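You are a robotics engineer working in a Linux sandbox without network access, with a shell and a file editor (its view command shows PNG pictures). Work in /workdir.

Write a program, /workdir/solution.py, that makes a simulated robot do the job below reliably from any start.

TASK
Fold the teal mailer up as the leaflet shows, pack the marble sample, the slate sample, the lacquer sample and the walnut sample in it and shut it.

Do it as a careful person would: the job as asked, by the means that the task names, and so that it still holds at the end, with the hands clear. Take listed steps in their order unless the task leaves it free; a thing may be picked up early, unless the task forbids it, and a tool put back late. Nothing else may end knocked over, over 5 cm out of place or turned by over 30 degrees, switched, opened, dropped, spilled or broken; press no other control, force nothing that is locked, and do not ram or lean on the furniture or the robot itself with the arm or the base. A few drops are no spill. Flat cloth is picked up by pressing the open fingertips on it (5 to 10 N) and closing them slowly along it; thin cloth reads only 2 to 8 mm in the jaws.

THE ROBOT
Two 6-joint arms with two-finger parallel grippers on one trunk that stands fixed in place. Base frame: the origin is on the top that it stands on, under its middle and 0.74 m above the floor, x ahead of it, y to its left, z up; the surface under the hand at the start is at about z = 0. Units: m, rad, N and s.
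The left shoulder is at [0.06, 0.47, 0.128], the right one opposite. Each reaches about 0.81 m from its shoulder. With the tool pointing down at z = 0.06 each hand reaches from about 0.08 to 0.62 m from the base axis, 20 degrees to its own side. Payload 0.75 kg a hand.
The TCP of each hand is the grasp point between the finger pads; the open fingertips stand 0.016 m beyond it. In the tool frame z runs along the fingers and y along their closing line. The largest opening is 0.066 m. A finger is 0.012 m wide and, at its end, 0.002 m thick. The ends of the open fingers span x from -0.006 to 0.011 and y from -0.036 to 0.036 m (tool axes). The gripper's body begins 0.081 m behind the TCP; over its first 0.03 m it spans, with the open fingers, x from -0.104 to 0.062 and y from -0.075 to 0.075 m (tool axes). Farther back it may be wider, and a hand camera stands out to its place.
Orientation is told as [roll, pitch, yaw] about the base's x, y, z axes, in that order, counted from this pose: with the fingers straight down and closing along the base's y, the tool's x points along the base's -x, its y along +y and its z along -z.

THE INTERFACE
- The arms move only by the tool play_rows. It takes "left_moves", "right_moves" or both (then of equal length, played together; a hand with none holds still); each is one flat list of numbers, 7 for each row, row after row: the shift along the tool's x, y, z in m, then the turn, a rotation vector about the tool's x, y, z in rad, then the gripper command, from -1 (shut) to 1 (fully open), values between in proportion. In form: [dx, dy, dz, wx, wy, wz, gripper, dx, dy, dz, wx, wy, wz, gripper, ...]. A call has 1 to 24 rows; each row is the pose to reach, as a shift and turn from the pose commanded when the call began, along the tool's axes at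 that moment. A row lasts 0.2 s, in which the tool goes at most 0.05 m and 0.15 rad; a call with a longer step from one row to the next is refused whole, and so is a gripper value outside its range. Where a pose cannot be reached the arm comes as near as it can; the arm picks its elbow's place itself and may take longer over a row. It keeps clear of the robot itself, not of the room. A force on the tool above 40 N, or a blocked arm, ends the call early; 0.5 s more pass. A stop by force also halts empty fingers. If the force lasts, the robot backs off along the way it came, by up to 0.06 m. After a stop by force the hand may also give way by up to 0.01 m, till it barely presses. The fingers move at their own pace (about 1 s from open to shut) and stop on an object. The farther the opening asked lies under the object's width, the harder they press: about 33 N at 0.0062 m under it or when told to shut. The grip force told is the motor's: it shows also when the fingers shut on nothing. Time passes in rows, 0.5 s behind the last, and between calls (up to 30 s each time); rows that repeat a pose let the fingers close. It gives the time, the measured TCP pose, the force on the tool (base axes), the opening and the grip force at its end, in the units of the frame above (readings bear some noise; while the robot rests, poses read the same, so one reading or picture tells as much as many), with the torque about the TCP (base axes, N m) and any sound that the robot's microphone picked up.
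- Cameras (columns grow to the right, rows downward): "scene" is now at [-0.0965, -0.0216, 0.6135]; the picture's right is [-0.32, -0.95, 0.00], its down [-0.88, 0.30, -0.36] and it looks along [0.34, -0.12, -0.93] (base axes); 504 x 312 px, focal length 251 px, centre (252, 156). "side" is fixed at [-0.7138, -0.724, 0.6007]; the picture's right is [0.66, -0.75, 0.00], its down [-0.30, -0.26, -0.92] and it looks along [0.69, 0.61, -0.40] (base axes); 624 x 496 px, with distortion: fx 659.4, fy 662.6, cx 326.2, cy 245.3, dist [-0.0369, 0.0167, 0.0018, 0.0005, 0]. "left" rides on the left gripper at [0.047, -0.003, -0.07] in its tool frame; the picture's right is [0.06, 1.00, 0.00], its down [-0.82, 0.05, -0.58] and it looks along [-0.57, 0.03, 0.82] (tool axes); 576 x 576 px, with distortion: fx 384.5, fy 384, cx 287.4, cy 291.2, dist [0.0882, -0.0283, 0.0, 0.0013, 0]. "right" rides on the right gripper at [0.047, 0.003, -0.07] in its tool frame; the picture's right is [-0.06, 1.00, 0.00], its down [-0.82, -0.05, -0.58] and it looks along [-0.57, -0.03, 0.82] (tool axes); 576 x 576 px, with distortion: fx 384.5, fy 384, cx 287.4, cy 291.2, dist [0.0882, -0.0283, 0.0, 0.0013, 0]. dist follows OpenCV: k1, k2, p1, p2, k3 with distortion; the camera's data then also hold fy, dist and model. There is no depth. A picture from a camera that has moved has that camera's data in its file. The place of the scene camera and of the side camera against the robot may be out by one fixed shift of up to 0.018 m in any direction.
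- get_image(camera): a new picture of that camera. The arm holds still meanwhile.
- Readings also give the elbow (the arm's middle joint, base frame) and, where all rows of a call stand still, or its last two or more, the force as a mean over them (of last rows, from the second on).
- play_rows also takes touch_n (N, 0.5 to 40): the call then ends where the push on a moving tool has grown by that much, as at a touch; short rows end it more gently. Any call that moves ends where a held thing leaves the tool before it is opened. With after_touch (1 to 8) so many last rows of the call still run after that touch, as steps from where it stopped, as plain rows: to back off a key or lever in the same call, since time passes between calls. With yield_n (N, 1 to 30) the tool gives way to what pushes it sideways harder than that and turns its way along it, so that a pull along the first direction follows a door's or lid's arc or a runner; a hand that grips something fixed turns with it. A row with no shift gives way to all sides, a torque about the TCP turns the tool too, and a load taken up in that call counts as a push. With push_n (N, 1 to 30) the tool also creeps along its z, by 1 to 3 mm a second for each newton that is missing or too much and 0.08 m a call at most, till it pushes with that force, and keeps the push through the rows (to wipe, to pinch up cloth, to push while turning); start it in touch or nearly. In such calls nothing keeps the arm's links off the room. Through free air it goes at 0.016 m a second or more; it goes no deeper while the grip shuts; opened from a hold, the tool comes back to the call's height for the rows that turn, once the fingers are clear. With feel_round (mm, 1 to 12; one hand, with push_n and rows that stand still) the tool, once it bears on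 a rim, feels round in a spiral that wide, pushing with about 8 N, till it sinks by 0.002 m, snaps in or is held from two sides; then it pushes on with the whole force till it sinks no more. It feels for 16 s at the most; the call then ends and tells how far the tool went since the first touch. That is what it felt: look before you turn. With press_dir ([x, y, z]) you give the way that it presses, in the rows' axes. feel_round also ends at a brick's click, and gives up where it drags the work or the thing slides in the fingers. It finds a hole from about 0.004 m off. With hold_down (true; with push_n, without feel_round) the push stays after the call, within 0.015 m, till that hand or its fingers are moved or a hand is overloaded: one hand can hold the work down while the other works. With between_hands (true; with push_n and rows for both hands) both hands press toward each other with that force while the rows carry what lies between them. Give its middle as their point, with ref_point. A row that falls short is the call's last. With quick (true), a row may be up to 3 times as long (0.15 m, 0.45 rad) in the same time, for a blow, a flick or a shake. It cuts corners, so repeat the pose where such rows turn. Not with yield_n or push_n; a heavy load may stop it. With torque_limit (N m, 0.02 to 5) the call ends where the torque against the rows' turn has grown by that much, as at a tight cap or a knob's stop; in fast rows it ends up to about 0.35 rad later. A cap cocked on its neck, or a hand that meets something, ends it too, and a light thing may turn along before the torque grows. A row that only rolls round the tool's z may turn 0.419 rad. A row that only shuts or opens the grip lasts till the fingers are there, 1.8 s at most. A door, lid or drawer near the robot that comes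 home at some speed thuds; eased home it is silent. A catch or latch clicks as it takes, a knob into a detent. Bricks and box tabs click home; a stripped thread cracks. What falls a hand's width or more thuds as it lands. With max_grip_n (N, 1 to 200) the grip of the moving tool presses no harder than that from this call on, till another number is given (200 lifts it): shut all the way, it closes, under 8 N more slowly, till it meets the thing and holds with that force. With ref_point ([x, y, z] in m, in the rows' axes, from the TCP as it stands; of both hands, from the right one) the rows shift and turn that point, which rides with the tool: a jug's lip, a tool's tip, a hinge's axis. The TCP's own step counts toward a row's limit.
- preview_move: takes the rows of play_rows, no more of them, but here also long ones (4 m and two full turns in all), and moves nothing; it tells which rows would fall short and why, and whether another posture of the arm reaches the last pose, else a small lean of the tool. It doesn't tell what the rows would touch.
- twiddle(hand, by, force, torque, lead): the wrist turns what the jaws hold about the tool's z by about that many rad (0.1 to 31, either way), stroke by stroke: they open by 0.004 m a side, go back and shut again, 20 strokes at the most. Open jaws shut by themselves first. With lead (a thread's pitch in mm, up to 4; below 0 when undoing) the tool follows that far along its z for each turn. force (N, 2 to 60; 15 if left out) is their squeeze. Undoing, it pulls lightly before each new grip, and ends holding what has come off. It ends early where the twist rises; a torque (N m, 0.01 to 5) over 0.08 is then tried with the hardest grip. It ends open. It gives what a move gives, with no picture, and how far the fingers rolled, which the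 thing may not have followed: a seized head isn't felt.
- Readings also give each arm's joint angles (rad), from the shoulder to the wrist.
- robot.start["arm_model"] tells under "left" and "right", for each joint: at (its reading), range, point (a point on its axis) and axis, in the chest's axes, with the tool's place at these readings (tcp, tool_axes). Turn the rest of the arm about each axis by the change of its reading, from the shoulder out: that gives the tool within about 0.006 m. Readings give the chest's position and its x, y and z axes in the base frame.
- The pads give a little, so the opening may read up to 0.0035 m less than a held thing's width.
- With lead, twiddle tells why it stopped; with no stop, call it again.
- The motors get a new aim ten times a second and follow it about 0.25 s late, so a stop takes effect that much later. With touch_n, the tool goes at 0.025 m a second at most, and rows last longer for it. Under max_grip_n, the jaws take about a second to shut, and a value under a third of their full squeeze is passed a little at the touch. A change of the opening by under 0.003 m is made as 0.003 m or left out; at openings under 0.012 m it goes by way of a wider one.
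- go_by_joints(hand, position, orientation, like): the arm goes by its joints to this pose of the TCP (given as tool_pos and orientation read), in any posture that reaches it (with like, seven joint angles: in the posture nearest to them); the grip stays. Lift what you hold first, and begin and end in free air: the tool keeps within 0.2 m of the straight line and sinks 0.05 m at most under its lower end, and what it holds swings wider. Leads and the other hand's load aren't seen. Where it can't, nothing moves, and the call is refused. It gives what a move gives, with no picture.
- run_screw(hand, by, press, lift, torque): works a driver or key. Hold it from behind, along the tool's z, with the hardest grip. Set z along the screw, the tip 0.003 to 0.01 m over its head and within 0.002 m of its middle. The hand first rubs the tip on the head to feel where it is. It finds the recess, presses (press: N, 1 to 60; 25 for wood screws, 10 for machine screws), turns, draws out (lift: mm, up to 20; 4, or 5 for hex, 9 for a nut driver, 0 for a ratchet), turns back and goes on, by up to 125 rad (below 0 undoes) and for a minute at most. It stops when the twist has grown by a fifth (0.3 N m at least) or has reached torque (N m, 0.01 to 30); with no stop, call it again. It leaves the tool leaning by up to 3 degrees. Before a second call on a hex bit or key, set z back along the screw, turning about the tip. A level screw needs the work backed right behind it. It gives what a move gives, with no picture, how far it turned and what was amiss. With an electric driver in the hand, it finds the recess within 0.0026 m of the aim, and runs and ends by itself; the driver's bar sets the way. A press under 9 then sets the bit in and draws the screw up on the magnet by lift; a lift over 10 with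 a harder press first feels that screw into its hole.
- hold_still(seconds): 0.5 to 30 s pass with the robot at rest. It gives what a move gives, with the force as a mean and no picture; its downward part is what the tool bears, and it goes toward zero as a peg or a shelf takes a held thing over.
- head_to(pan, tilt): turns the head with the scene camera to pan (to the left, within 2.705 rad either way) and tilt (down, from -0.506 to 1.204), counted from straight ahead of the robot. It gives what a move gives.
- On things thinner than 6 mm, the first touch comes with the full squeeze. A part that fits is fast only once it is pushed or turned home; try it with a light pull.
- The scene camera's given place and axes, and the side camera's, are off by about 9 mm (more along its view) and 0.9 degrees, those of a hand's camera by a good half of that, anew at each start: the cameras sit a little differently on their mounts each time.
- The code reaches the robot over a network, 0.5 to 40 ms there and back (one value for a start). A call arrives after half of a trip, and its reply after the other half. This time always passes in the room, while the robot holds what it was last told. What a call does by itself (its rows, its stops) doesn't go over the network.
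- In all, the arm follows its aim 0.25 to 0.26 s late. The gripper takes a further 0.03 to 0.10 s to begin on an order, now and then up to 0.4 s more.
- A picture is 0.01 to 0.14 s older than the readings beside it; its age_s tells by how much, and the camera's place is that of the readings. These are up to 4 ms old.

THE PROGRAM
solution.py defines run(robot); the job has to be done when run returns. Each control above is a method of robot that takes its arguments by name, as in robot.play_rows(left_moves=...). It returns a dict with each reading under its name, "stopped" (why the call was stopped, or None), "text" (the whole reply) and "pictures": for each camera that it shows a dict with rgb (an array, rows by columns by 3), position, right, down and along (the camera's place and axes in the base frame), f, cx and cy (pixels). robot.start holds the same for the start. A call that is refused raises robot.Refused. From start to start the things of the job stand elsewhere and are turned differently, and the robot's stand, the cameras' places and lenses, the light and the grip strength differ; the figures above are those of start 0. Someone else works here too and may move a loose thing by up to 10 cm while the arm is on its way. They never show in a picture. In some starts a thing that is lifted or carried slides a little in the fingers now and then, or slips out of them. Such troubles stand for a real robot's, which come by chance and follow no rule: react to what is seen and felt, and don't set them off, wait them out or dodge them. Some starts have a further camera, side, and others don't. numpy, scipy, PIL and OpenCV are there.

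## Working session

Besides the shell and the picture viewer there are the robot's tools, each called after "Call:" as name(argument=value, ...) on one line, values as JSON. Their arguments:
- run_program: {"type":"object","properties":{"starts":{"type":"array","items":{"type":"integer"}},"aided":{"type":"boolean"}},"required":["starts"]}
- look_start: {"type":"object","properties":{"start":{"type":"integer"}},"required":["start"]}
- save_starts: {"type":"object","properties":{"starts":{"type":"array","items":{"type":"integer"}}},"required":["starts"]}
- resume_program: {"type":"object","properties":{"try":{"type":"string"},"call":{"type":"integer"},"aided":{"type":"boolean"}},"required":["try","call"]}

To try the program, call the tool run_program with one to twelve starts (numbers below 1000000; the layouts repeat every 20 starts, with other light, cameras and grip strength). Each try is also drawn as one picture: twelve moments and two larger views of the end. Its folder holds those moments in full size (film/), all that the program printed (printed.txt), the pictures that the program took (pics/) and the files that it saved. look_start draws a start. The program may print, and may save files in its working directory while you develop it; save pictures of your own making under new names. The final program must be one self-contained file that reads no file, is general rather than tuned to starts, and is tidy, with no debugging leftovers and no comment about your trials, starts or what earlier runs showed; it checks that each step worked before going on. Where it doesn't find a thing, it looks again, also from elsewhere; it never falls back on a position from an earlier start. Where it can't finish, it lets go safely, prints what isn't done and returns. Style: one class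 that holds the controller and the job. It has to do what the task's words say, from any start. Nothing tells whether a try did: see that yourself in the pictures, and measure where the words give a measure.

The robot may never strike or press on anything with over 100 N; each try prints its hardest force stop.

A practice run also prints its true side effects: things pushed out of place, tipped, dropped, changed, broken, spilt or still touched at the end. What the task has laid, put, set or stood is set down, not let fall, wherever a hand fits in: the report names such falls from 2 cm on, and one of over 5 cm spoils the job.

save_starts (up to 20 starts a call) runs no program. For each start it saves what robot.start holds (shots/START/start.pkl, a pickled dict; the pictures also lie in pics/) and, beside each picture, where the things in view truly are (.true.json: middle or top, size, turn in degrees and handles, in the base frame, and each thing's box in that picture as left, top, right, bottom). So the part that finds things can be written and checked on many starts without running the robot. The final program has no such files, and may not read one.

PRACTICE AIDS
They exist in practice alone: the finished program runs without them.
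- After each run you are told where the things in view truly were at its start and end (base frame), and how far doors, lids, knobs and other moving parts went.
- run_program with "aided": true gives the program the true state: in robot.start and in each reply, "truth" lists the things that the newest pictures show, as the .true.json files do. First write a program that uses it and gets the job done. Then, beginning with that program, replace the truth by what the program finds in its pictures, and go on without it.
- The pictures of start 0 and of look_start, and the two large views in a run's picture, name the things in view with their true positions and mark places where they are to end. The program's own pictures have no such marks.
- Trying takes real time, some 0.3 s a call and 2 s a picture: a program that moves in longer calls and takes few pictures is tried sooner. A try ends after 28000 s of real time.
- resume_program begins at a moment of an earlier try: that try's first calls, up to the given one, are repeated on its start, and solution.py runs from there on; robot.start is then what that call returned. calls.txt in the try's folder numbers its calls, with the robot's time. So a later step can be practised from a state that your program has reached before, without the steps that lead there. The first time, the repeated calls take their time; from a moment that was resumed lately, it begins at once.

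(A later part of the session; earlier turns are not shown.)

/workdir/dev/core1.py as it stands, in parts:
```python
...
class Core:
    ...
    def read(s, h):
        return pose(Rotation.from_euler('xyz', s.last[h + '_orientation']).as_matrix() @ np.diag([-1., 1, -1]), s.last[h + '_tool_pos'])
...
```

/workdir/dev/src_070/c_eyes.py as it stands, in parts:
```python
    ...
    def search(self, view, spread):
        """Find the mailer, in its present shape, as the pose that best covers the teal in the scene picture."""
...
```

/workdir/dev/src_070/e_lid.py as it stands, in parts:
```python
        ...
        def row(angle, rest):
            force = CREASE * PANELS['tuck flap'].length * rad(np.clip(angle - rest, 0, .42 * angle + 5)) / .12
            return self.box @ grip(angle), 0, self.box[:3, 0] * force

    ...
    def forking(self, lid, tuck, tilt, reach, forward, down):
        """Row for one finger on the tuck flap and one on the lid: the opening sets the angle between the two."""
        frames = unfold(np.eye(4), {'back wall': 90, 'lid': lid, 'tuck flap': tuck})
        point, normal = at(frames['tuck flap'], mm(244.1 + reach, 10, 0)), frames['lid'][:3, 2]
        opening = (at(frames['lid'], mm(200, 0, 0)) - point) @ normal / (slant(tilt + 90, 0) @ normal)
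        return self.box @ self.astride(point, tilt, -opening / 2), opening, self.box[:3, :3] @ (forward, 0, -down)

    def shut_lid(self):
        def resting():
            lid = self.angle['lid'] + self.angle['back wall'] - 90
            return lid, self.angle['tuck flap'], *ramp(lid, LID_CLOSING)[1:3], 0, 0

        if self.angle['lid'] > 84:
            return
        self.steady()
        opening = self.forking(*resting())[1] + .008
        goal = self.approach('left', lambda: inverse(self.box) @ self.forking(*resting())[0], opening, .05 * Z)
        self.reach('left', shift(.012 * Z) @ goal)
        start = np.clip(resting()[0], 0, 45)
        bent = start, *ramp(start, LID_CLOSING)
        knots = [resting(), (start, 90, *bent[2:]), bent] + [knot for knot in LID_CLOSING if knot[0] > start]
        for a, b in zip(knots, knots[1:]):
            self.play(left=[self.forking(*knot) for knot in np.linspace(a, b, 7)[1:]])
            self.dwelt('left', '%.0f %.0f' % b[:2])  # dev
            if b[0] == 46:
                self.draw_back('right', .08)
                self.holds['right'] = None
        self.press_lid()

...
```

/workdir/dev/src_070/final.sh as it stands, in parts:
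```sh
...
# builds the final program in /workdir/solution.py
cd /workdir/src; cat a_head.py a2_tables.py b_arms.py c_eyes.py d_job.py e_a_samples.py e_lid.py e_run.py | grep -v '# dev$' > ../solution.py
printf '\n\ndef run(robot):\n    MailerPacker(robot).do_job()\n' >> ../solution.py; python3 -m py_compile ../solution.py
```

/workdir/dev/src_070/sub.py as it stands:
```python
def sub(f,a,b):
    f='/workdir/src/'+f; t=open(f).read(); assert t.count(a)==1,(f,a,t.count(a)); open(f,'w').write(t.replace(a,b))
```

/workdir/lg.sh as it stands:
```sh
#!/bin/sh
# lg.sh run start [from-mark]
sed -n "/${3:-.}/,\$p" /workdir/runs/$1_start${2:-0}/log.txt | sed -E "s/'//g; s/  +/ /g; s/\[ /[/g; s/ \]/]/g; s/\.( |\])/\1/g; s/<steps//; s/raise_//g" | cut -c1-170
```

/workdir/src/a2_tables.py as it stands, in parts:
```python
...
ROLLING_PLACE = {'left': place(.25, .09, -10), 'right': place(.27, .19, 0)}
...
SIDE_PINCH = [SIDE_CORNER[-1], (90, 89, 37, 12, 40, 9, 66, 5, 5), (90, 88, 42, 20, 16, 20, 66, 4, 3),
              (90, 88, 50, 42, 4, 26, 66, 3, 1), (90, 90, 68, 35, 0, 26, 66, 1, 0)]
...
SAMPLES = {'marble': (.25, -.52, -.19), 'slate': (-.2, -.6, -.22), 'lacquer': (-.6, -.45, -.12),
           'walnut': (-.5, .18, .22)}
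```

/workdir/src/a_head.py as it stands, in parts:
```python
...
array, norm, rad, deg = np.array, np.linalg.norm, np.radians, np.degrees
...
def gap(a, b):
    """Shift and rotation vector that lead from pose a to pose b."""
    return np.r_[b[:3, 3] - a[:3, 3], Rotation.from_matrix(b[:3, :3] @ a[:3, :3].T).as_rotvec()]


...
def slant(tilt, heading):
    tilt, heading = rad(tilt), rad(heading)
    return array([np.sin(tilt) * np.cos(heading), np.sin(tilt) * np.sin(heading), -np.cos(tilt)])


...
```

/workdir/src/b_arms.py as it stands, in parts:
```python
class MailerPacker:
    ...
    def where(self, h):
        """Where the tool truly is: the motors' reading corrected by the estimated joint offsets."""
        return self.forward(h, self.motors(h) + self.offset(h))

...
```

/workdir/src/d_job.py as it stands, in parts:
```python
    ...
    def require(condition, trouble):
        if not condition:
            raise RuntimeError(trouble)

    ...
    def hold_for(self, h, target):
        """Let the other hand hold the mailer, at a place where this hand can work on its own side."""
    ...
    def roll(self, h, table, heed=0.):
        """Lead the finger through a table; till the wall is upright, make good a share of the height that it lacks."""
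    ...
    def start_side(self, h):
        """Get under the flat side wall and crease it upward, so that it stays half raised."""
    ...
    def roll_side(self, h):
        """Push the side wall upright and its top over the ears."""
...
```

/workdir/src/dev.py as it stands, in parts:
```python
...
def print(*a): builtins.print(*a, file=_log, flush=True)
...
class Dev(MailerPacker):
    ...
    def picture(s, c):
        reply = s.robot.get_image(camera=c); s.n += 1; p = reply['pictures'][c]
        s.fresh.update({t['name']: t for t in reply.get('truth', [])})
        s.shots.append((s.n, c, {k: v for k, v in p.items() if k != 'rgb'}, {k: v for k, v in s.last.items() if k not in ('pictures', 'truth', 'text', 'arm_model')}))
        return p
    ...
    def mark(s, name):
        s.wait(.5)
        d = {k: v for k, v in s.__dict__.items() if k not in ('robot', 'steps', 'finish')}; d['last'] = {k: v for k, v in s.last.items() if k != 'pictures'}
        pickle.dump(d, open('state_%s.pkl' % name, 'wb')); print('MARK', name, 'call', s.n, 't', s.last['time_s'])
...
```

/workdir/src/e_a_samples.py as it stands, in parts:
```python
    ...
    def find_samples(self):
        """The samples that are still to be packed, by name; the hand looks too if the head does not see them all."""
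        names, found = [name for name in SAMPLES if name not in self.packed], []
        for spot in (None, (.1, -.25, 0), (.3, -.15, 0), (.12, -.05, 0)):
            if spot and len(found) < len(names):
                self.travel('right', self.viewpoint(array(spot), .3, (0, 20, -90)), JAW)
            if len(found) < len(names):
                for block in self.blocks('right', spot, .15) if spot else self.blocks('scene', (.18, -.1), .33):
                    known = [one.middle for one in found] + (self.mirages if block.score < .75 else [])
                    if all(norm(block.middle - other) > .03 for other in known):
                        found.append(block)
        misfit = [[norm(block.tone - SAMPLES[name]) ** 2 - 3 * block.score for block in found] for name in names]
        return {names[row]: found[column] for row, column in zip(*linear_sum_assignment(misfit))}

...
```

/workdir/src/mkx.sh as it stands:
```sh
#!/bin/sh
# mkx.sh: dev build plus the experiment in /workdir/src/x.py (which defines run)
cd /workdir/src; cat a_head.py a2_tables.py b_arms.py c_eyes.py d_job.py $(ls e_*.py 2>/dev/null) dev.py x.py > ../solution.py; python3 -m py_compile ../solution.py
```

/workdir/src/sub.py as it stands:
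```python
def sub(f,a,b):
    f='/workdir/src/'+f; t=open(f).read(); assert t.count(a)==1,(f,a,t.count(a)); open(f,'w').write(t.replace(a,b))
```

```bash
cd /workdir/src; cat > /tmp/e1.py <<'EOF'
from sub import sub
sub('e_a_samples.py', """        misfit = [[norm(block.tone - SAMPLES[name]) ** 2 - 3 * block.score for block in found] for name in names]
""", """        misfit = [[min(norm(block.tone - SAMPLES[name]) ** 2, .3) - 2 * block.score for block in found]
                  for name in names]
""")
EOF
PYTHONPATH=. python3 /tmp/e1.py; cd /workdir; for r in 086 081; do for d in runs/${r}_start*; do echo -n "${d#runs/} "; grep -A14 "approach<shut_lid" $d/log.txt | grep -E "^  at .* (90|11[0-9]) l tip" | head -7 | sed -E 's/.*at [0-9]+ ([0-9]+ [0-9]+) l tip.*err \[ *([-0-9.]+) +([-0-9.]+) +([-0-9.]+) *\] F ([0-9]+).*/\2,\4,F\5/' | tr '\n' ' '; echo; done; done
```

```text
086_start200 -1.6,-2.3,F7 -3.9,-3.5,F7 2.6,-0.7,F8 -0.1,-1.,F8 -0.2,-0.6,F9 -0.3,-5.,F7 0.8,-8.2,F5 
086_start201 -2.7,-3.9,F8 -4.4,-4.6,F6 4.8,-1.4,F9 1.2,-2.2,F5 1.3,-2.8,F8 0.1,-6.5,F8 0.3,-9.7,F4 
086_start202 -3.5,-0.7,F8 -4.3,0.2,F6 3.3,-0.4,F8 0.3,-1.8,F7 -0.8,-2.1,F8 0.7,-8.2,F4 1.5,-8.3,F6 
086_start203 -2.2,-2.2,F8 -4.,-2.4,F6 5.,-0.5,F9 2.2,-2.8,F8 1.,-2.8,F6 1.,-7.3,F7 2.8,-6.9,F6 
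086_start204 -2.1,-2.3,F8 -2.9,-1.8,F5 5.,-0.2,F8 1.8,-2.4,F7 0.9,-2.2,F6 0.8,-6.5,F7 1.8,-8.,F6 
086_start205 -0.7,-4.,F7 -1.8,-4.,F4 6.9,-1.8,F9 1.2,-2.9,F8 0.6,-2.5,F7 1.4,-6.8,F7 2.9,-8.5,F7 
086_start206 -3.4,-4.8,F8 -4.7,-4.4,F7 4.1,-2.2,F7 1.3,-3.2,F5 1.,-2.8,F6 0.5,-6.8,F7 1.6,-7.3,F5 
086_start207 -2.9,0.4,F5 1.3,15.5,F22 4.1,30.7,F28 8.1,9.,F4 10.6,6.2,F4 10.8,1.4,F3 11.6,0.3,F4 
086_start209 -1.8,-3.9,F8 -4.3,-4.4,F6 3.1,-2.2,F9 1.2,-1.2,F7 1.1,-1.3,F8 -0.1,-6.8,F7 2.3,-6.7,F7 
086_start218 -2.6,-4.1,F7 -4.,-3.5,F6 3.6,-0.7,F8 0.,-2.5,F7 -0.5,-2.7,F7 -0.2,-6.1,F7 0.9,-7.8,F5 
081_start111 -2.5,-2.2,F6 -3.5,-4.1,F6 2.6,-0.2,F2 3.6,2.2,F6 4.,2.2,F7 2.8,-1.,F8 2.,-4.5,F5 
081_start112 -4.4,-2.7,F9 -5.7,-1.3,F6 3.4,0.1,F9 2.2,1.7,F8 1.8,1.9,F7 2.,-3.1,F6 1.6,-4.5,F4 
081_start113 -2.3,-1.2,F7 -4.4,-0.8,F5 2.,1.5,F8 1.6,1.9,F6 1.1,3.6,F8 -1.1,0.1,F6 1.3,-0.2,F5 
081_start116 -3.4,-1.6,F6 -5.1,-2.,F6 2.9,1.9,F8 0.6,1.4,F7 2.1,3.4,F7 0.6,-1.,F7 1.1,-1.,F6 
081_start120 -3.3,-2.5,F8 -4.,-1.6,F5 3.8,1.8,F8 1.8,1.4,F8 1.2,3.3,F7 0.2,2.1,F8 -0.1,-0.5,F4 
081_start121 -2.6,-2.,F9 -4.3,-2.7,F5 4.8,0.8,F9 3.5,0.9,F7 3.1,1.,F7 3.5,-1.2,F7 3.3,-1.9,F6 
081_start123 -2.7,-1.5,F2 -3.,-2.7,F6 3.1,1.1,F8 2.2,1.6,F8 2.1,2.6,F7 2.7,-1.9,F8 4.5,-2.8,F5 
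081_start125 
081_start128 -1.7,2.1,F5 -2.4,-0.1,F6 5.,2.1,F9 4.,2.5,F7 3.6,3.8,F6 2.,0.7,F7 2.9,-0.8,F6 
081_start135 -2.9,-1.1,F7 -3.7,-2.9,F5 5.2,0.7,F7 2.8,1.7,F8 2.2,1.8,F7 1.6,-1.3,F8 1.9,-3.2,F5 
081_start137 -2.,1.6,F7 -3.7,-1.7,F7 5.1,1.,F8 4.6,1.,F6 3.9,1.8,F8 3.2,-1.4,F8 3.4,-3.6,F6 
081_start138 -2.9,-2.7,F7 -4.7,-4.4,F6 4.2,-2.1,F7 0.6,-4.,F7 1.1,-3.1,F7 0.6,-6.6,F7 2.,-7.6,F6 
```

```bash
cd /workdir; ls runs/081_start111 | head -40; grep -A2 "^LID_CLOSING" runs/081_start111/*.py runs/086_start200/*.py 2>/dev/null; ./lg.sh 081 111 "MARK crease" | head -12;  ./lg.sh 086 200 "MARK crease" | head -12
```

```text
calls.txt
film
film.png
log.txt
looks.pkl
pics
printed.txt
solution.py
state_bring_the_mailer_to_the_samples.pkl
state_calibrate_the_left_arm.pkl
state_calibrate_the_right_arm.pkl
state_crease_the_tuck_flap.pkl
state_find_the_mailer.pkl
state_fold_in_the_left_ears.pkl
state_fold_in_the_left_lid_wing.pkl
state_fold_in_the_right_ears.pkl
state_fold_in_the_right_lid_wing.pkl
state_fold_the_left_wall.pkl
state_fold_the_right_wall.pkl
state_pack_the_lacquer_sample.pkl
state_pack_the_marble_sample.pkl
state_pack_the_slate_sample.pkl
state_pack_the_walnut_sample.pkl
state_raise_the_back_wall.pkl
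state_raise_the_front_wall.pkl
state_shut_the_lid.pkl
state_take_the_hands_away.pkl
runs/081_start111/solution.py:LID_CLOSING = [(0, 112, 0, 42, 0, 5), (25, 113, 0, 42, 1, 4), (46, 115, 13, 40, 2, 4), (56, 116, 20, 39, 3, 4),
runs/081_start111/solution.py-               (61, 116, 23, 38, 3, 4), (67, 112, 26, 37, 2, 4)]
runs/081_start111/solution.py-
--
runs/086_start200/solution.py:LID_CLOSING = [(0, 112, 0, 42, 0, 5), (25, 113, 0, 42, 1, 4), (46, 115, 13, 40, 2, 4), (56, 116, 20, 39, 3, 4),
runs/086_start200/solution.py-               (61, 116, 23, 38, 3, 4), (67, 112, 26, 37, 2, 4)]
runs/086_start200/solution.py-
MARK crease_the_tuck_flap call 787 t 1125.2
L 790 approach<shut_lid [237 70 0] e [0.5 2.6 0.4] s73 l87 
 at 795 2 90 l tip [34.1 9.8 181.7] err [-2.5 -0.3 -2.2] F 6 w 44.0
 at 796 2 112 l tip [35 9.6 164] err [-3.5 -0.5 -4.1] F 6 w 41.2
 at 797 25 113 l tip [7.1 12.9 142.5] err [2.6 2.8 -0.2] F 2 w 45.2
 at 798 46 115 l tip [-12.8 12.4 117.7] err [3.6 2.3 2.2] F 6 w 45.4
 at 800 56 116 l tip [-18.8 12.3 103.2] err [4 2.3 2.2] F 7 w 45.2
 at 801 61 116 l tip [-22.3 12.5 92.7] err [2.8 2.3 -1] F 8 w 45.4
 at 802 67 112 l tip [-26.8 13.5 80.4] err [2 3.3 -4.5] F 5 w 48.4
 at 806 down l tip [-40.7 12.9 65.2] err [-0.1 0.3 -0.4] F 19 w 66.0
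L 810 press_lid<shut_lid [235 69 1] e [0.3 0.1 0.6] s70 l61 rlwi 89(-7) llwi 89(-6) 
MARK shut_the_lid call 811 t 1168.9
MARK crease_the_tuck_flap call 887 t 1170.0
L 891 approach<shut_lid [239 72 1] e [-2.7 1 0.3] s77 l93 
 at 896 0 90 l tip [39.5 10.3 183.3] err [-1.6 0.2 -2.3] F 7 w 42.3
 at 897 0 112 l tip [38.5 10 166.3] err [-3.9 -0.1 -3.5] F 7 w 42.3
 at 898 25 113 l tip [7 11 142] err [2.6 1 -0.7] F 8 w 43.8
 at 899 46 115 l tip [-16.8 10.9 114.4] err [-0.1 0.8 -1] F 8 w 44.0
 at 901 56 116 l tip [-23.1 11.2 100.3] err [-0.2 1.1 -0.6] F 9 w 44.5
 at 902 61 116 l tip [-25.6 11.9 88.7] err [-0.3 1.7 -5] F 7 w 44.8
 at 903 67 112 l tip [-28.3 14 76.6] err [0.8 3.7 -8.2] F 5 w 48.7
 at 907 down l tip [-43.7 14.4 64.5] err [-0.2 0.1 -0.1] F 20 w 66.0
L 911 press_lid<shut_lid [236 73 1] e [-3.4 -0.8 0.3] s68 l76 rlwi 89(-7) llwi 89(-4) 
MARK shut_the_lid call 912 t 1214.6
```

```bash
cd /workdir/src; cat > /tmp/e1.py <<'EOF'
from sub import sub
sub('e_lid.py', """ @ normal / (slant(tilt + 90, 0) @ normal)
""", """ @ normal / (slant(tilt + 90, 0) @ normal)
        opening += np.interp(tuck, (102, 112), (.01, 0))  # room for the rear finger to pass the lid's edge
""")
sub('e_lid.py', """        opening = self.forking(*resting())[1] + .008
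""", """        opening = self.forking(*resting())[1]
""")
sub('e_lid.py', """            if b[0] == 46:
""", """            self.require(gap(self.arm['left'].goal, self.where('left'))[2] < .008, 'the lid does not give way')
            if b[0] == 46:
""")
EOF
PYTHONPATH=. python3 /tmp/e1.py; cat > /tmp/knots.py <<'EOF'
import sys,re,glob
side=sys.argv[1]; sg=1 if side=='l' else -1
for run in sys.argv[2:]:
  for d in sorted(glob.glob('/workdir/runs/%s_start*'%run)):
    L=open(d+'/log.txt').read().split('\n'); row=[]; last=None; ang={}; done=0
    for l in L:
        if l.startswith('L '):
            for k,v in re.findall(r'(\w+) (-?\d+)\([+-]\d+\)',l): ang[k]=int(v)
            m=re.search(r' e \[ *([-\d.]+) +([-\d.]+) +([-\d.]+) *\]',l); e=[float(x) for x in m.groups()] if m else [0,0,0]
        m=re.match(r'  at \d+ \((\d+), (\d+), (\d+)\)(?: lift ([-\d.]+))? (\w) tip \[.*?\] err \[ *([-\d.]+) +([-\d.]+) +([-\d.]+) *\] F (\d+)',l)
        if m and m[5]==side:
            k=tuple(map(int,m.groups()[:3]))
            if k in ((90,10,30),(90,45,35),(90,70,35),(90,90,35)): row.append('%4.1f,%4.1f F%-2s'%(float(m[7])*sg,float(m[8]),m[9]))
        if 'roll<roll_side stopped' in l and 'force' in l and row and (side=='l')==('(left' in l): row.append('!')
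        if l.startswith('L ') and 'roll_side<fold_side' in l and row:
            print(d[14:].replace('_start','_').ljust(8),' | '.join(row),'=> o%s t%s i%s'%(ang.get(side+'owa'),ang.get(side+'wat'),ang.get(side+'iwa')),'ev %.1f'%(e[1]*sg),end=' '); row=[]; done=1; n=0
        if done and 'trimmed' in l: n+=1
        if done and (l.startswith('MARK') or l.startswith('Trying')): print('pinches',n,'FAIL' if l[0]=='T' else ''); done=0
EOF
python3 /tmp/knots.py l 081 086; echo; python3 /tmp/knots.py r 081 086
```

```text
081_111   2.1,-0.9 F11 |  4.9, 0.3 F24 |  3.0,-0.7 F26 | ! |  0.8,-0.7 F19 | -0.3,-1.4 F18 => o89 t98 i46 ev 2.5 pinches 1 
081_112  -0.6,-0.1 F6  |  0.7,-0.1 F17 | -0.2,-5.2 F14 | -2.0,-4.4 F19 | -2.0,-6.6 F19 => o88 t86 i54 ev -2.7 pinches 2 
081_113  -1.3, 1.6 F5  | -0.6, 0.5 F15 | -1.5,-5.0 F12 | -1.8,-3.5 F21 | -1.6,-6.7 F15 => o88 t89 i52 ev 1.4 pinches 1 
081_116  -2.0, 1.8 F3  | -1.6, 2.7 F17 | -2.4,-1.4 F14 | -4.1,-1.8 F18 | -4.3,-3.8 F20 => o89 t98 i50 ev 1.0 pinches 1 
081_120  -2.2, 1.0 F5  | -0.7, 0.4 F15 | -0.9,-5.7 F9  | -3.0,-5.1 F15 | -1.8,-5.9 F17 => o88 t87 i55 ev 1.0 pinches 1 
081_121   0.3,-0.5 F10 |  1.9,-0.4 F18 | -0.8,-5.3 F12 | -2.9,-6.1 F15 | -2.3,-7.3 F16 => o89 t98 i44 ev 2.1 pinches 1 
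081_123  -2.3, 1.8 F3  | -0.7, 2.2 F17 | -1.2,-3.4 F12 | -1.8,-1.3 F20 | -3.5,-2.3 F21 => o87 t78 i62 ev 6.4 pinches 1 
081_128  -0.9, 0.4 F5  |  0.8, 0.6 F17 | -0.5,-4.5 F12 | -1.1,-3.0 F18 | -1.4,-4.9 F18 => o89 t98 i47 ev 5.5 pinches 1 
081_135  -0.7,-0.3 F5  |  0.9, 0.2 F20 | -0.7,-2.2 F15 | -3.4,-3.1 F19 | -4.4,-4.0 F20 => o89 t98 i44 ev 1.3 pinches 1 
081_137  -0.2, 0.5 F7  |  0.9, 0.8 F16 | -0.5,-3.3 F14 | -2.4,-2.9 F20 | -2.7,-5.9 F16 => o89 t98 i44 ev 1.6 pinches 1 
081_138  -1.8,-0.4 F6  | -0.1, 0.4 F17 | -1.1,-3.1 F14 | -2.2,-3.1 F20 | -3.9,-6.8 F17 => o89 t98 i42 ev -0.1 pinches 1 
086_200  -0.1,-1.3 F6  |  1.9,-0.7 F16 |  1.7,-4.3 F14 | -1.2,-4.1 F21 | -1.9,-4.6 F19 => o89 t98 i48 ev 1.5 pinches 1 
086_201   0.2,-0.7 F4  |  1.2,-0.1 F17 | -0.2,-3.0 F15 | -2.3,-5.6 F18 | -2.0,-6.1 F18 => o89 t98 i48 ev 3.6 pinches 1 
086_202   1.0, 0.5 F5  |  0.6, 0.5 F17 |  1.0,-4.8 F11 | -0.9,-3.8 F18 | -1.7,-5.1 F18 => o87 t77 i64 ev 4.6 pinches 2 
086_203  -0.9, 1.7 F4  | -0.6, 1.0 F16 | -0.1,-4.5 F12 | -2.3,-4.1 F18 | -2.9,-4.7 F18 => o87 t78 i61 ev 5.7 pinches 1 
086_204  -0.1, 1.1 F5  | -0.1, 1.0 F19 | -0.1,-3.5 F13 | -1.6,-2.0 F22 | -3.1,-3.3 F18 => o89 t98 i46 ev -1.1 pinches 1 
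086_205  -0.1,-1.4 F6  |  1.0,-0.6 F18 |  0.2,-3.4 F16 | -1.4,-2.6 F21 | -0.8,-2.1 F26 => o90 t99 i49 ev -1.6 pinches 1 
086_206   0.6, 0.1 F7  |  0.4,-0.4 F15 |  0.5,-5.2 F13 | -1.0,-4.8 F18 | -1.2,-6.5 F17 => o86 t73 i66 ev -1.3 pinches 4 FAIL
086_206   0.4,-4.6 F14 | -1.1,-4.1 F21 | -2.0,-6.2 F21 => o86 t58 i82 ev -1.3 pinches 4 FAIL
086_206   0.8,-4.2 F16 | -2.6,-6.3 F19 | -2.9,-6.4 F21 => o86 t60 i80 ev -1.1 pinches 4 FAIL
086_206   0.2,-7.0 F19 | -2.1,-5.7 F24 | -2.7,-7.5 F21 => o89 t94 i69 ev -1.6 pinches 4 
086_207  -2.3, 2.1 F5  | -0.9, 2.4 F17 | -1.2,-2.4 F10 | -3.6,-1.8 F19 | -4.2,-2.0 F20 => o89 t98 i45 ev 0.0 pinches 1 
086_209  -1.2, 1.7 F4  | -0.2, 1.9 F15 | -0.7,-3.4 F13 | -1.7,-1.1 F23 | -2.4,-1.2 F22 => o87 t81 i60 ev 0.3 pinches 1 
086_218  -1.2, 0.7 F5  |  0.7, 0.7 F18 | -0.1,-2.8 F14 | -1.9,-3.0 F21 | -2.3,-5.7 F18 => o89 t98 i46 ev -1.2 pinches 1 

081_111   3.1,-2.0 F18 |  2.4,-3.4 F19 |  3.7,-1.8 F29 |  0.1, 1.4 F24 |  1.0,-7.3 F17 => o89 t98 i44 ev -3.4 pinches 1 
081_112   0.7,-1.2 F15 |  0.1,-1.3 F20 |  0.6,-1.0 F23 |  1.8, 4.0 F39 | ! | -2.0, 1.2 F9  => o87 t83 i47 ev 3.6 pinches 1 
081_113  -0.1, 1.2 F12 | -0.7, 0.2 F15 | -0.4,-5.5 F15 | -2.3,-6.9 F16 | -1.2,-5.8 F17 => o89 t98 i44 ev -2.7 pinches 1 
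081_116  -0.3,-0.3 F11 | -0.6,-0.6 F17 | -1.2,-4.0 F15 | -1.6,-5.2 F18 | -1.2,-6.7 F17 => o89 t98 i46 ev 0.3 pinches 1 
081_120   0.6,-1.0 F15 |  0.3,-3.1 F17 |  2.7,-1.9 F28 |  3.2, 2.7 F36 | ! |  3.9, 7.3 F35 => o91 t85 i24 ev 1.0 pinches 2 
081_121  -0.7, 1.5 F7  | -0.4, 1.4 F17 | -1.3,-4.8 F16 | -3.1,-4.1 F18 | -2.8,-5.0 F16 => o86 t73 i66 ev -2.8 pinches 4 FAIL
081_121   0.3,-6.1 F19 | -2.1,-9.4 F17 | -0.8,-6.9 F17 => o89 t89 i70 ev -3.7 pinches 3 
081_123  -0.7, 0.0 F12 |  0.0,-0.5 F16 | -0.6,-7.0 F11 | -1.7,-5.8 F16 | -1.6,-5.7 F16 => o89 t98 i42 ev -5.6 pinches 1 
081_125   2.3,-7.0 F15 |  4.6,-5.5 F33 | ! |  6.0,-1.5 F32 |  6.1, 4.0 F37 | ! | ! |  5.7, 6.8 F31 => o91 t-2 i37 ev -0.4 pinches 0 FAIL
081_128   1.3,-2.0 F17 |  1.1,-1.6 F20 |  2.4,-1.4 F25 |  2.6, 3.3 F35 | -1.4, 2.3 F25 => o89 t98 i46 ev -5.4 pinches 1 
081_135   1.9,-1.6 F19 |  1.5,-3.9 F18 | -0.7,-3.1 F17 | -1.0, 0.1 F22 |  0.0,-5.4 F21 => o89 t98 i44 ev -1.0 pinches 1 
081_137  -0.5,-1.0 F14 | -0.3,-1.9 F16 |  1.1,-2.0 F26 |  1.9, 3.0 F37 | ! | -1.5, 0.3 F9  => o87 t86 i44 ev -0.7 pinches 1 
081_138   1.5,-2.4 F15 |  0.9,-1.7 F20 |  0.5,-1.9 F21 | -0.8,-2.8 F20 | -2.7,-7.3 F17 => o87 t83 i55 ev 0.5 pinches 1 
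086_200   0.7,-0.3 F19 |  0.9,-4.0 F18 |  4.2,-1.4 F35 | ! |  0.4,-0.9 F9  | -0.1,-0.5 F9  => o87 t85 i52 ev -1.4 pinches 4 FAIL
086_201   1.3, 0.5 F16 |  0.8,-0.1 F19 |  1.6, 1.4 F30 |  3.0, 6.4 F37 | ! |  3.2,10.3 F35 => o91 t79 i37 ev -2.2 pinches 1 
086_202   0.7,-0.4 F19 |  0.4,-1.9 F19 |  1.5,-0.5 F29 |  2.2, 4.7 F39 | ! |  0.2, 0.4 F11 => o87 t86 i45 ev -3.7 pinches 1 
086_203  -0.6, 0.6 F10 | -0.7,-0.0 F17 | -0.3,-5.8 F15 | -2.2,-5.4 F18 | -0.7,-4.9 F19 => o88 t88 i53 ev -4.9 pinches 1 
086_204  -0.5, 0.4 F15 | -0.9,-2.1 F14 | -0.1,-6.0 F16 | -1.1,-5.1 F16 | -0.5,-4.2 F21 => o89 t98 i46 ev 0.8 pinches 1 
086_205  -0.3, 2.7 F11 | -0.6, 1.4 F15 | -0.3,-3.1 F15 | -1.0,-0.8 F20 | -1.3,-1.1 F21 => o89 t98 i49 ev 1.4 pinches 3 
086_206   1.7,-0.8 F18 |  1.3,-1.0 F20 |  1.8,-0.3 F26 |  2.5, 5.4 F39 | ! |  4.7, 9.8 F34 => o91 t84 i25 ev 2.0 pinches 1 
086_207  -0.8, 2.4 F11 | -0.2, 2.5 F15 |  0.6,-3.1 F14 | -1.8,-1.7 F16 | -1.9,-3.7 F15 => o90 t98 i42 ev -0.5 pinches 1 
086_209   1.8,-0.5 F17 |  0.5,-1.9 F18 |  2.1,-0.5 F26 |  3.3, 4.3 F38 | ! | -1.2, 0.6 F10 => o88 t91 i43 ev 0.2 pinches 1 
086_218  -1.0, 1.7 F12 |  0.2, 1.6 F17 |  1.2, 0.7 F26 |  3.0, 5.8 F40 | ! |  3.8, 9.7 F35 => o91 t83 i26 ev 2.9 pinches 1 
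```

```bash
cd /workdir/src; cat > x.py <<'EOF'
def run(robot):
    s = Dev(robot, ('086_start206', 'fold_in_the_left_ears'))
    s.start_side('left'); s.hold_for('left', ROLLING_PLACE['left']); s.mark('pre')
    s.VERBOSE = True
    s.roll_side('left')
    s.picture('left'); s.picture('right')
    s.roll('left', SIDE_PINCH)
EOF
./mkx.sh
```

```text
(no output)
```

Call:
resume_program(try="086_start206", call=460, aided=true)

```text
start 206: the program ran to its end; ended at 729 s after 99 calls; force stops 1, the hardest at 40 N; side effects: mailer front is still touched; mailer left side is still touched; mailer left inner is still touched; picture: runs/087_start206/film.png
truly, at the start (base frame, m): teal mailer middle [0.119, 0.174, 0.002], turned -118.0 degrees; marble sample middle [0.074, -0.129, 0.014], turned -96.0 degrees; teal mailer inside top [0.123, 0.172, 0.003], turned -118.0 degrees; slate sample middle [0.154, -0.221, 0.014], turned -96.0 degrees; lacquer sample middle [0.061, -0.206, 0.014], turned -102.0 degrees; walnut sample middle [0.167, -0.144, 0.014], turned -102.0 degrees; teal mailer tuck flap middle [0.359, 0.046, 0.002], turned to -0.0 degrees (shut 90.0, open 0.0); teal mailer lid middle [0.282, 0.087, 0.002], turned to -0.0 degrees (shut 90.0, open 0.0); blue pyjama top middle [0.324, -0.4, 0.029], its own corners (two of the hem, then the upper outer ends) [[0.372, -0.42, 0.002], [0.306, -0.414, 0.001], [0.238, -0.42, 0.001], [0.389, -0.362, 0.001]], the middle of its top edge [0.269, -0.385, 0.022], 20% lying open; mailer leaflet middle [0.524, 0.154, 0.133], turned -90.0 degrees; teal mailer right lid wing middle [0.231, -0.011, 0.002], turned to 0.0 degrees (shut 90.0, open 0.0); teal mailer left lid wing middle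 [0.335, 0.184, 0.002], turned to 0.0 degrees (shut 90.0, open 0.0); teal mailer back wall middle [0.202, 0.13, 0.002], turned to -0.0 degrees (shut 90.0, open 0.0); teal mailer right back ear middle [0.143, 0.023, 0.002], turned to 0.0 degrees (shut 90.0, open 0.0); teal mailer left back ear middle [0.258, 0.239, 0.002], turned to 0.0 degrees (shut 90.0, open 0.0); teal mailer right outer wall middle [0.058, 0.059, 0.002], turned to 0.0 degrees (shut 90.0, open 0.0)
truly, at the end (base frame, m): teal mailer middle [0.248, 0.09, 0.002], turned -100.0 degrees; marble sample middle [0.074, -0.129, 0.014], turned -96.0 degrees; teal mailer inside top [0.252, 0.089, 0.003], turned -100.0 degrees; slate sample middle [0.154, -0.221, 0.014], turned -96.0 degrees; lacquer sample middle [0.061, -0.206, 0.014], turned -102.0 degrees; walnut sample middle [0.167, -0.144, 0.014], turned -102.0 degrees; teal mailer left inner wall middle [0.261, 0.169, 0.035], turned to 59.2 degrees (shut 90.0, open 0.0); teal mailer left wall top middle [0.264, 0.183, 0.064], turned to 99.0 degrees (shut 90.0, open 0.0); teal mailer left outer wall middle [0.264, 0.187, 0.033], turned to 90.3 degrees (shut 90.0, open 0.0); teal mailer left front ear middle [0.23, 0.19, 0.032], turned to 89.8 degrees (shut 90.0, open 0.0); teal mailer front wall middle [0.187, 0.101, 0.033], turned to 90.0 degrees (shut 90.0, open 0.0); teal mailer left back ear middle [0.298, 0.178, 0.032], turned to 89.9 degrees (shut 90.0, open 0.0); teal mailer right front ear middle [0.198, 0.002, 0.032], turned to 89.6 degrees (shut 90.0, open 0.0); teal mailer right inner wall middle [0.232, 0.0, 0.035], turned to 99.2 degrees (shut 90.0, open 0.0); teal mailer right wall top middle [0.231, -0.004, 0.065], turned to 80.1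 degrees (shut 90.0, open 0.0); teal mailer right outer wall middle [0.231, -0.007, 0.033], turned to 89.6 degrees (shut 90.0, open 0.0)
truly, parts that move: teal mailer tuck flap turns from 90 (shut) to 0 (open) degrees: -0 at the start, -1.4 to 0.3 on the way, -1.4 at the end; teal mailer lid turns from 90 (shut) to 0 (open) degrees: -0 at the start, -6.7 to 1.5 on the way, 0.6 at the end; teal mailer right lid wing turns from 90 (shut) to 0 (open) degrees: 0 at the start, 0 to 4.4 on the way, 1.3 at the end; teal mailer left lid wing turns from 90 (shut) to 0 (open) degrees: 0 at the start, 0 to 0.3 on the way, 0.2 at the end; teal mailer back wall turns from 90 (shut) to 0 (open) degrees: -0 at the start, -0 to 150 on the way, 88.8 at the end; teal mailer right back ear turns from 90 (shut) to 0 (open) degrees: 0 at the start, -35.8 to 155.1 on the way, 89.5 at the end; teal mailer left back ear turns from 90 (shut) to 0 (open) degrees: 0 at the start, -17 to 154.4 on the way, 89.9 at the end; teal mailer right outer wall turns from 90 (shut) to 0 (open) degrees: 0 at the start, -0.1 to 91.1 on the way, 89.6 at the end
```

```bash
cd /workdir; ./lg.sh 087 206 "MARK pre"
```

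```text
MARK pre call 516 t 695.9
 at 524 (45, 2, 26) lift 0.0 l tip [-20.6 156.3 43.3] err [-1.1 0 -0.6] F 3 w 22.8 {lowa: 46.1, lfe: 86.5} box [-2.1 1.8 -0]
 at 527 (70, 4, 28) lift -0.1 l tip [-19.8 129.4 58.6] err [0.2 -0.3 -0.5] F 4 w 22.8 {lowa: 70.7, lbe: 87.9} box [-2.1 1.8 -0]
 at 530 (90, 10, 30) lift -0.2 l tip [-20.6 104.6 63.5] err [-0.6 0.1 0.5] F 5 w 22.8 {lowa: 90.4, lbe: 90.0} box [-2.1 1.6 0.1]
 at 533 (90, 45, 35) lift -0.2 l tip [-19.8 99.3 61.7] err [0.3 0.5 0.6] F 17 w 23.6 {lwat: 30.3, liwa: 35.3} box [-2.3 -0 -0.4]
 at 536 (90, 70, 35) lift -0.2 l tip [-19.8 95.3 54.4] err [0.3 0.6 -2.6] F 14 w 24.6 {lwat: 94.2} box [-2.3 -0.2 -0.3]
 at 539 (90, 90, 35) lift -0.2 l tip [-23.1 91.6 45.4] err [-2.9 -2 -3.9] F 18 w 31.6 {lwat: 98.4, liwa: 37.9} box [-2.3 -0.2 -0.3]
 at 542 (90, 90, 35) lift -0.2 l tip [-24.7 89.1 37.8] err [-4.4 -1.9 -4.7] F 18 w 38.2 {liwa: 45.9} box [-2.3 -0.2 -0.3]
L 544 roll_side [249 90 -10] e [2.3 -1 -0.2] s74 lfe 90(-5) lwat 98(-9) liwa 46(-10) 
 at 549 (90, 89, 37) lift 0.0 l tip [-24.1 90.2 44.3] err [-6.4 -0.5 -6.3] F 6 w 25.6 {lwat: 93.7} box [-2.3 1 0.2]
 at 552 (90, 88, 42) lift 0.0 l tip [-18.3 86.3 44.8] err [-5.4 -1.5 -4.7] F 8 w 25.6 {} box [-1.3 0.4 -0.5]
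 at 555 (90, 88, 50) lift 0.0 l tip [-10.8 79.9 32.9] err [-0.3 -1.3 -0.3] F 10 w 36.8 {} box [-1.3 0.1 -0.5]
 !! 556 roll stopped in row 6 (left hand): the held thing left the tool
 at 559 (90, 90, 68) lift 0.0 l tip [-10.7 86.9 31.9] err [-1 -1.7 -0.7] F 5 w 22.8 {liwa: 59.2, lwat: 99.0} box [-1.3 0.1 -0.5]
```

```bash
cat > /tmp/kn2.py <<'EOF'
import sys,re,glob
import numpy as np
out=[]
for side in 'lr':
 sg=1 if side=='l' else -1
 for run in sys.argv[1:]:
  for d in sorted(glob.glob('/workdir/runs/%s_start*'%run)):
    L=open(d+'/log.txt').read().split('\n'); row=[]; ang={}; bz=None; stop=0; first=True
    for l in L:
        if l.startswith('L '):
            for k,v in re.findall(r'(\w+) (-?\d+)\([+-]\d+\)',l): ang[k]=int(v)
            m=re.search(r' e \[ *([-\d.]+) +([-\d.]+) +([-\d.]+) *\]',l); e=[float(x) for x in m.groups()] if m else [0,0,0]
        m=re.match(r'  bear bear<pry z ([-\d.]+) (\w)',l)
        if m and m[2]==side: bz=float(m[1])
        m=re.match(r'  at \d+ \((\d+), (\d+), (\d+)\)(?: lift ([-\d.]+))? (\w) tip \[.*?\] err \[ *([-\d.]+) +([-\d.]+) +([-\d.]+) *\] F (\d+) w ([\d.]+)',l)
        if m and m[5]==side:
            k=tuple(map(int,m.groups()[:3]))
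            if k in ((90,10,30),(90,45,35),(90,70,35),(90,90,35)): row.append((float(m[7])*sg,float(m[8])+float(m[4] or 0),int(m[9]),float(m[10]))); e0=e; i0=ang.get(side+'iwa') if k[1]==10 else i0
        if 'roll<roll_side stopped' in l and 'force' in l and row: stop=1
        if l.startswith('L ') and 'roll_side<fold_side' in l and row:
            if first and len(row)==5: out.append((ang.get(side+'wat')+200*stop,'%s %s bz %4.1f i0 %s ev %4.1f z10 %4.1f v45 %4.1f z45 %4.1f F%d z70 %4.1f w %s => t%s i%s %s'%(d[14:].replace('_start','_').ljust(7),side,bz,i0,e0[1]*sg,row[0][1],row[1][0],row[1][1],row[1][2],row[2][1],' '.join('%.1f'%r[3] for r in row[1:]),ang.get(side+'wat'),ang.get(side+'iwa'),'!'*stop)))
            row=[]; stop=0; first=False
for o in sorted(out): print(o[1])
EOF
python3 /tmp/kn2.py 081 086
```

```text
081_121 r bz  0.4 i0 37 ev -0.9 z10  1.5 v45 -0.4 z45  1.4 F17 z70 -4.8 w 24.1 25.4 32.0 40.3 => t73 i66 
086_206 l bz  0.6 i0 34 ev -3.4 z10  0.7 v45  0.4 z45  0.2 F15 z70 -4.6 w 23.6 23.4 31.8 39.6 => t73 i66 
086_202 l bz -0.9 i0 36 ev  4.1 z10  1.3 v45  0.6 z45  1.3 F17 z70 -4.0 w 26.1 27.0 33.3 40.3 => t77 i64 
081_123 l bz -0.3 i0 35 ev  6.5 z10  1.8 v45 -0.7 z45  2.2 F17 z70 -3.4 w 23.7 24.4 30.0 35.7 => t78 i62 
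086_203 l bz -1.4 i0 34 ev  6.2 z10  1.3 v45 -0.6 z45  0.6 F16 z70 -4.9 w 26.1 25.8 32.8 39.1 => t78 i61 
086_209 l bz -0.0 i0 34 ev -1.5 z10  1.5 v45 -0.2 z45  1.7 F15 z70 -3.6 w 23.8 24.4 30.4 36.3 => t81 i60 
081_138 r bz  0.9 i0 35 ev  0.0 z10 -2.4 v45  0.9 z45 -1.7 F20 z70 -1.9 w 23.4 25.0 30.4 40.2 => t83 i55 
081_112 l bz -0.5 i0 32 ev -3.0 z10 -0.1 v45  0.7 z45 -0.1 F17 z70 -5.2 w 24.1 25.2 32.2 40.6 => t86 i54 
081_120 l bz -0.2 i0 33 ev  0.5 z10  1.0 v45 -0.7 z45  0.4 F15 z70 -5.7 w 25.8 25.8 32.5 40.1 => t87 i55 
086_203 r bz -0.4 i0 38 ev -3.6 z10 -1.0 v45 -0.7 z45 -1.6 F17 z70 -7.4 w 24.1 25.8 32.5 39.4 => t88 i53 
081_113 l bz  0.3 i0 34 ev  1.0 z10  1.6 v45 -0.6 z45  0.5 F15 z70 -5.0 w 23.5 24.2 28.3 39.3 => t89 i52 
081_111 r bz  0.1 i0 34 ev -3.8 z10 -2.0 v45  2.4 z45 -3.4 F19 z70 -1.8 w 23.2 24.0 29.6 39.6 => t98 i44 
081_113 r bz  1.1 i0 35 ev -3.2 z10  1.2 v45 -0.7 z45  0.2 F15 z70 -5.5 w 23.7 25.6 33.1 39.2 => t98 i44 
081_116 l bz  0.0 i0 37 ev  1.5 z10  1.8 v45 -1.6 z45  2.7 F17 z70 -1.4 w 23.8 26.8 32.7 40.7 => t98 i50 
081_116 r bz  0.4 i0 33 ev  1.2 z10 -0.3 v45 -0.6 z45 -0.6 F17 z70 -4.0 w 23.8 25.6 32.7 40.1 => t98 i46 
081_121 l bz  0.3 i0 33 ev  1.6 z10 -0.5 v45  1.9 z45 -0.4 F18 z70 -5.3 w 24.1 25.1 32.0 40.3 => t98 i44 
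081_123 r bz  0.0 i0 23 ev -4.9 z10  0.0 v45  0.0 z45 -0.5 F16 z70 -7.0 w 25.0 25.8 31.7 37.2 => t98 i42 
081_128 l bz -0.1 i0 34 ev  4.7 z10  0.4 v45  0.8 z45  0.6 F17 z70 -4.5 w 24.0 25.0 32.4 40.3 => t98 i47 
081_128 r bz  0.4 i0 32 ev -6.3 z10 -2.0 v45  1.1 z45 -1.6 F20 z70 -1.4 w 23.5 24.5 29.3 40.8 => t98 i46 
081_135 l bz  0.2 i0 34 ev  0.8 z10 -0.3 v45  0.9 z45  0.2 F20 z70 -2.2 w 23.6 24.9 30.6 36.4 => t98 i44 
081_135 r bz  1.2 i0 31 ev -1.9 z10 -1.6 v45  1.5 z45 -3.9 F18 z70 -3.1 w 23.4 25.2 30.9 36.6 => t98 i44 
081_137 l bz -0.1 i0 31 ev  0.8 z10  0.5 v45  0.9 z45  0.8 F16 z70 -3.3 w 23.8 24.4 29.7 39.3 => t98 i44 
081_138 l bz  0.1 i0 21 ev -1.0 z10 -0.4 v45 -0.1 z45  0.4 F17 z70 -3.1 w 23.8 24.6 31.6 40.2 => t98 i42 
086_200 l bz  0.2 i0 36 ev  1.3 z10 -0.5 v45  1.9 z45  0.1 F16 z70 -3.5 w 23.6 24.5 30.0 35.7 => t98 i48 
086_201 l bz -0.3 i0 35 ev  1.8 z10 -0.2 v45  1.2 z45  0.4 F17 z70 -2.5 w 26.0 25.8 33.0 40.3 => t98 i48 
086_204 l bz  0.3 i0 35 ev -2.5 z10  0.4 v45 -0.1 z45  0.3 F19 z70 -4.2 w 23.9 24.6 30.6 36.3 => t98 i46 
086_204 r bz -0.4 i0 34 ev  1.2 z10 -0.3 v45 -0.9 z45 -2.8 F14 z70 -6.7 w 23.7 24.8 30.1 35.7 => t98 i46 
086_205 r bz  0.7 i0 39 ev  2.6 z10  0.4 v45 -0.6 z45 -0.9 F15 z70 -5.4 w 23.8 24.6 30.2 36.0 => t98 i49 
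086_207 l bz -0.7 i0 29 ev  0.1 z10  0.6 v45 -0.9 z45  0.9 F17 z70 -3.9 w 23.7 24.3 30.1 35.8 => t98 i45 
086_207 r bz  0.8 i0 24 ev -0.0 z10  0.7 v45 -0.2 z45  0.8 F15 z70 -4.8 w 23.4 24.6 30.1 38.7 => t98 i42 
086_218 l bz  0.5 i0 33 ev -2.5 z10  0.3 v45  0.7 z45  0.3 F18 z70 -3.2 w 23.9 25.2 32.0 40.6 => t98 i46 
086_205 l bz  0.4 i0 34 ev -2.3 z10  0.3 v45  1.0 z45  1.1 F18 z70 -1.7 w 23.8 24.6 30.2 37.1 => t99 i49 
081_125 r bz  1.0 i0 37 ev  1.2 z10 -7.0 v45  4.6 z45 -5.5 F33 z70 -1.5 w 24.2 24.0 29.3 37.4 => t-2 i37 !
086_201 r bz  1.5 i0 34 ev -3.1 z10 -0.7 v45  0.8 z45 -1.3 F19 z70  0.2 w 23.8 24.9 29.7 36.4 => t79 i37 !
081_112 r bz  0.5 i0 34 ev  3.4 z10 -1.2 v45  0.1 z45 -1.3 F20 z70 -1.0 w 23.8 24.9 29.7 37.0 => t83 i47 !
086_218 r bz  0.7 i0 36 ev  2.2 z10 -0.6 v45  0.2 z45 -0.7 F17 z70 -1.6 w 24.2 24.7 29.4 36.7 => t83 i26 !
086_206 r bz  0.5 i0 32 ev  0.6 z10 -2.1 v45  1.3 z45 -2.3 F20 z70 -1.6 w 25.0 25.8 29.6 36.2 => t84 i25 !
081_120 r bz  0.6 i0 35 ev -0.2 z10 -1.0 v45  0.3 z45 -3.1 F17 z70 -1.9 w 23.6 24.1 29.6 36.2 => t85 i24 !
086_200 r bz  1.2 i0 35 ev -2.3 z10 -0.8 v45  0.9 z45 -4.5 F18 z70 -1.9 w 25.5 25.5 30.1 36.3 => t85 i52 !
081_137 r bz  0.5 i0 34 ev -0.6 z10 -1.0 v45 -0.3 z45 -1.9 F16 z70 -2.0 w 23.8 24.4 28.1 36.6 => t86 i44 !
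086_202 r bz  3.1 i0 34 ev -4.0 z10 -1.9 v45  0.4 z45 -3.4 F19 z70 -2.0 w 24.1 24.4 29.3 38.9 => t86 i45 !
086_209 r bz  0.9 i0 31 ev -0.4 z10 -1.6 v45  0.5 z45 -3.0 F18 z70 -1.6 w 23.2 23.8 28.6 36.2 => t91 i43 !
081_111 l bz  1.0 i0 35 ev  1.9 z10 -0.9 v45  4.9 z45  0.3 F24 z70 -0.7 w 25.2 26.4 31.6 37.2 => t98 i46 !
```

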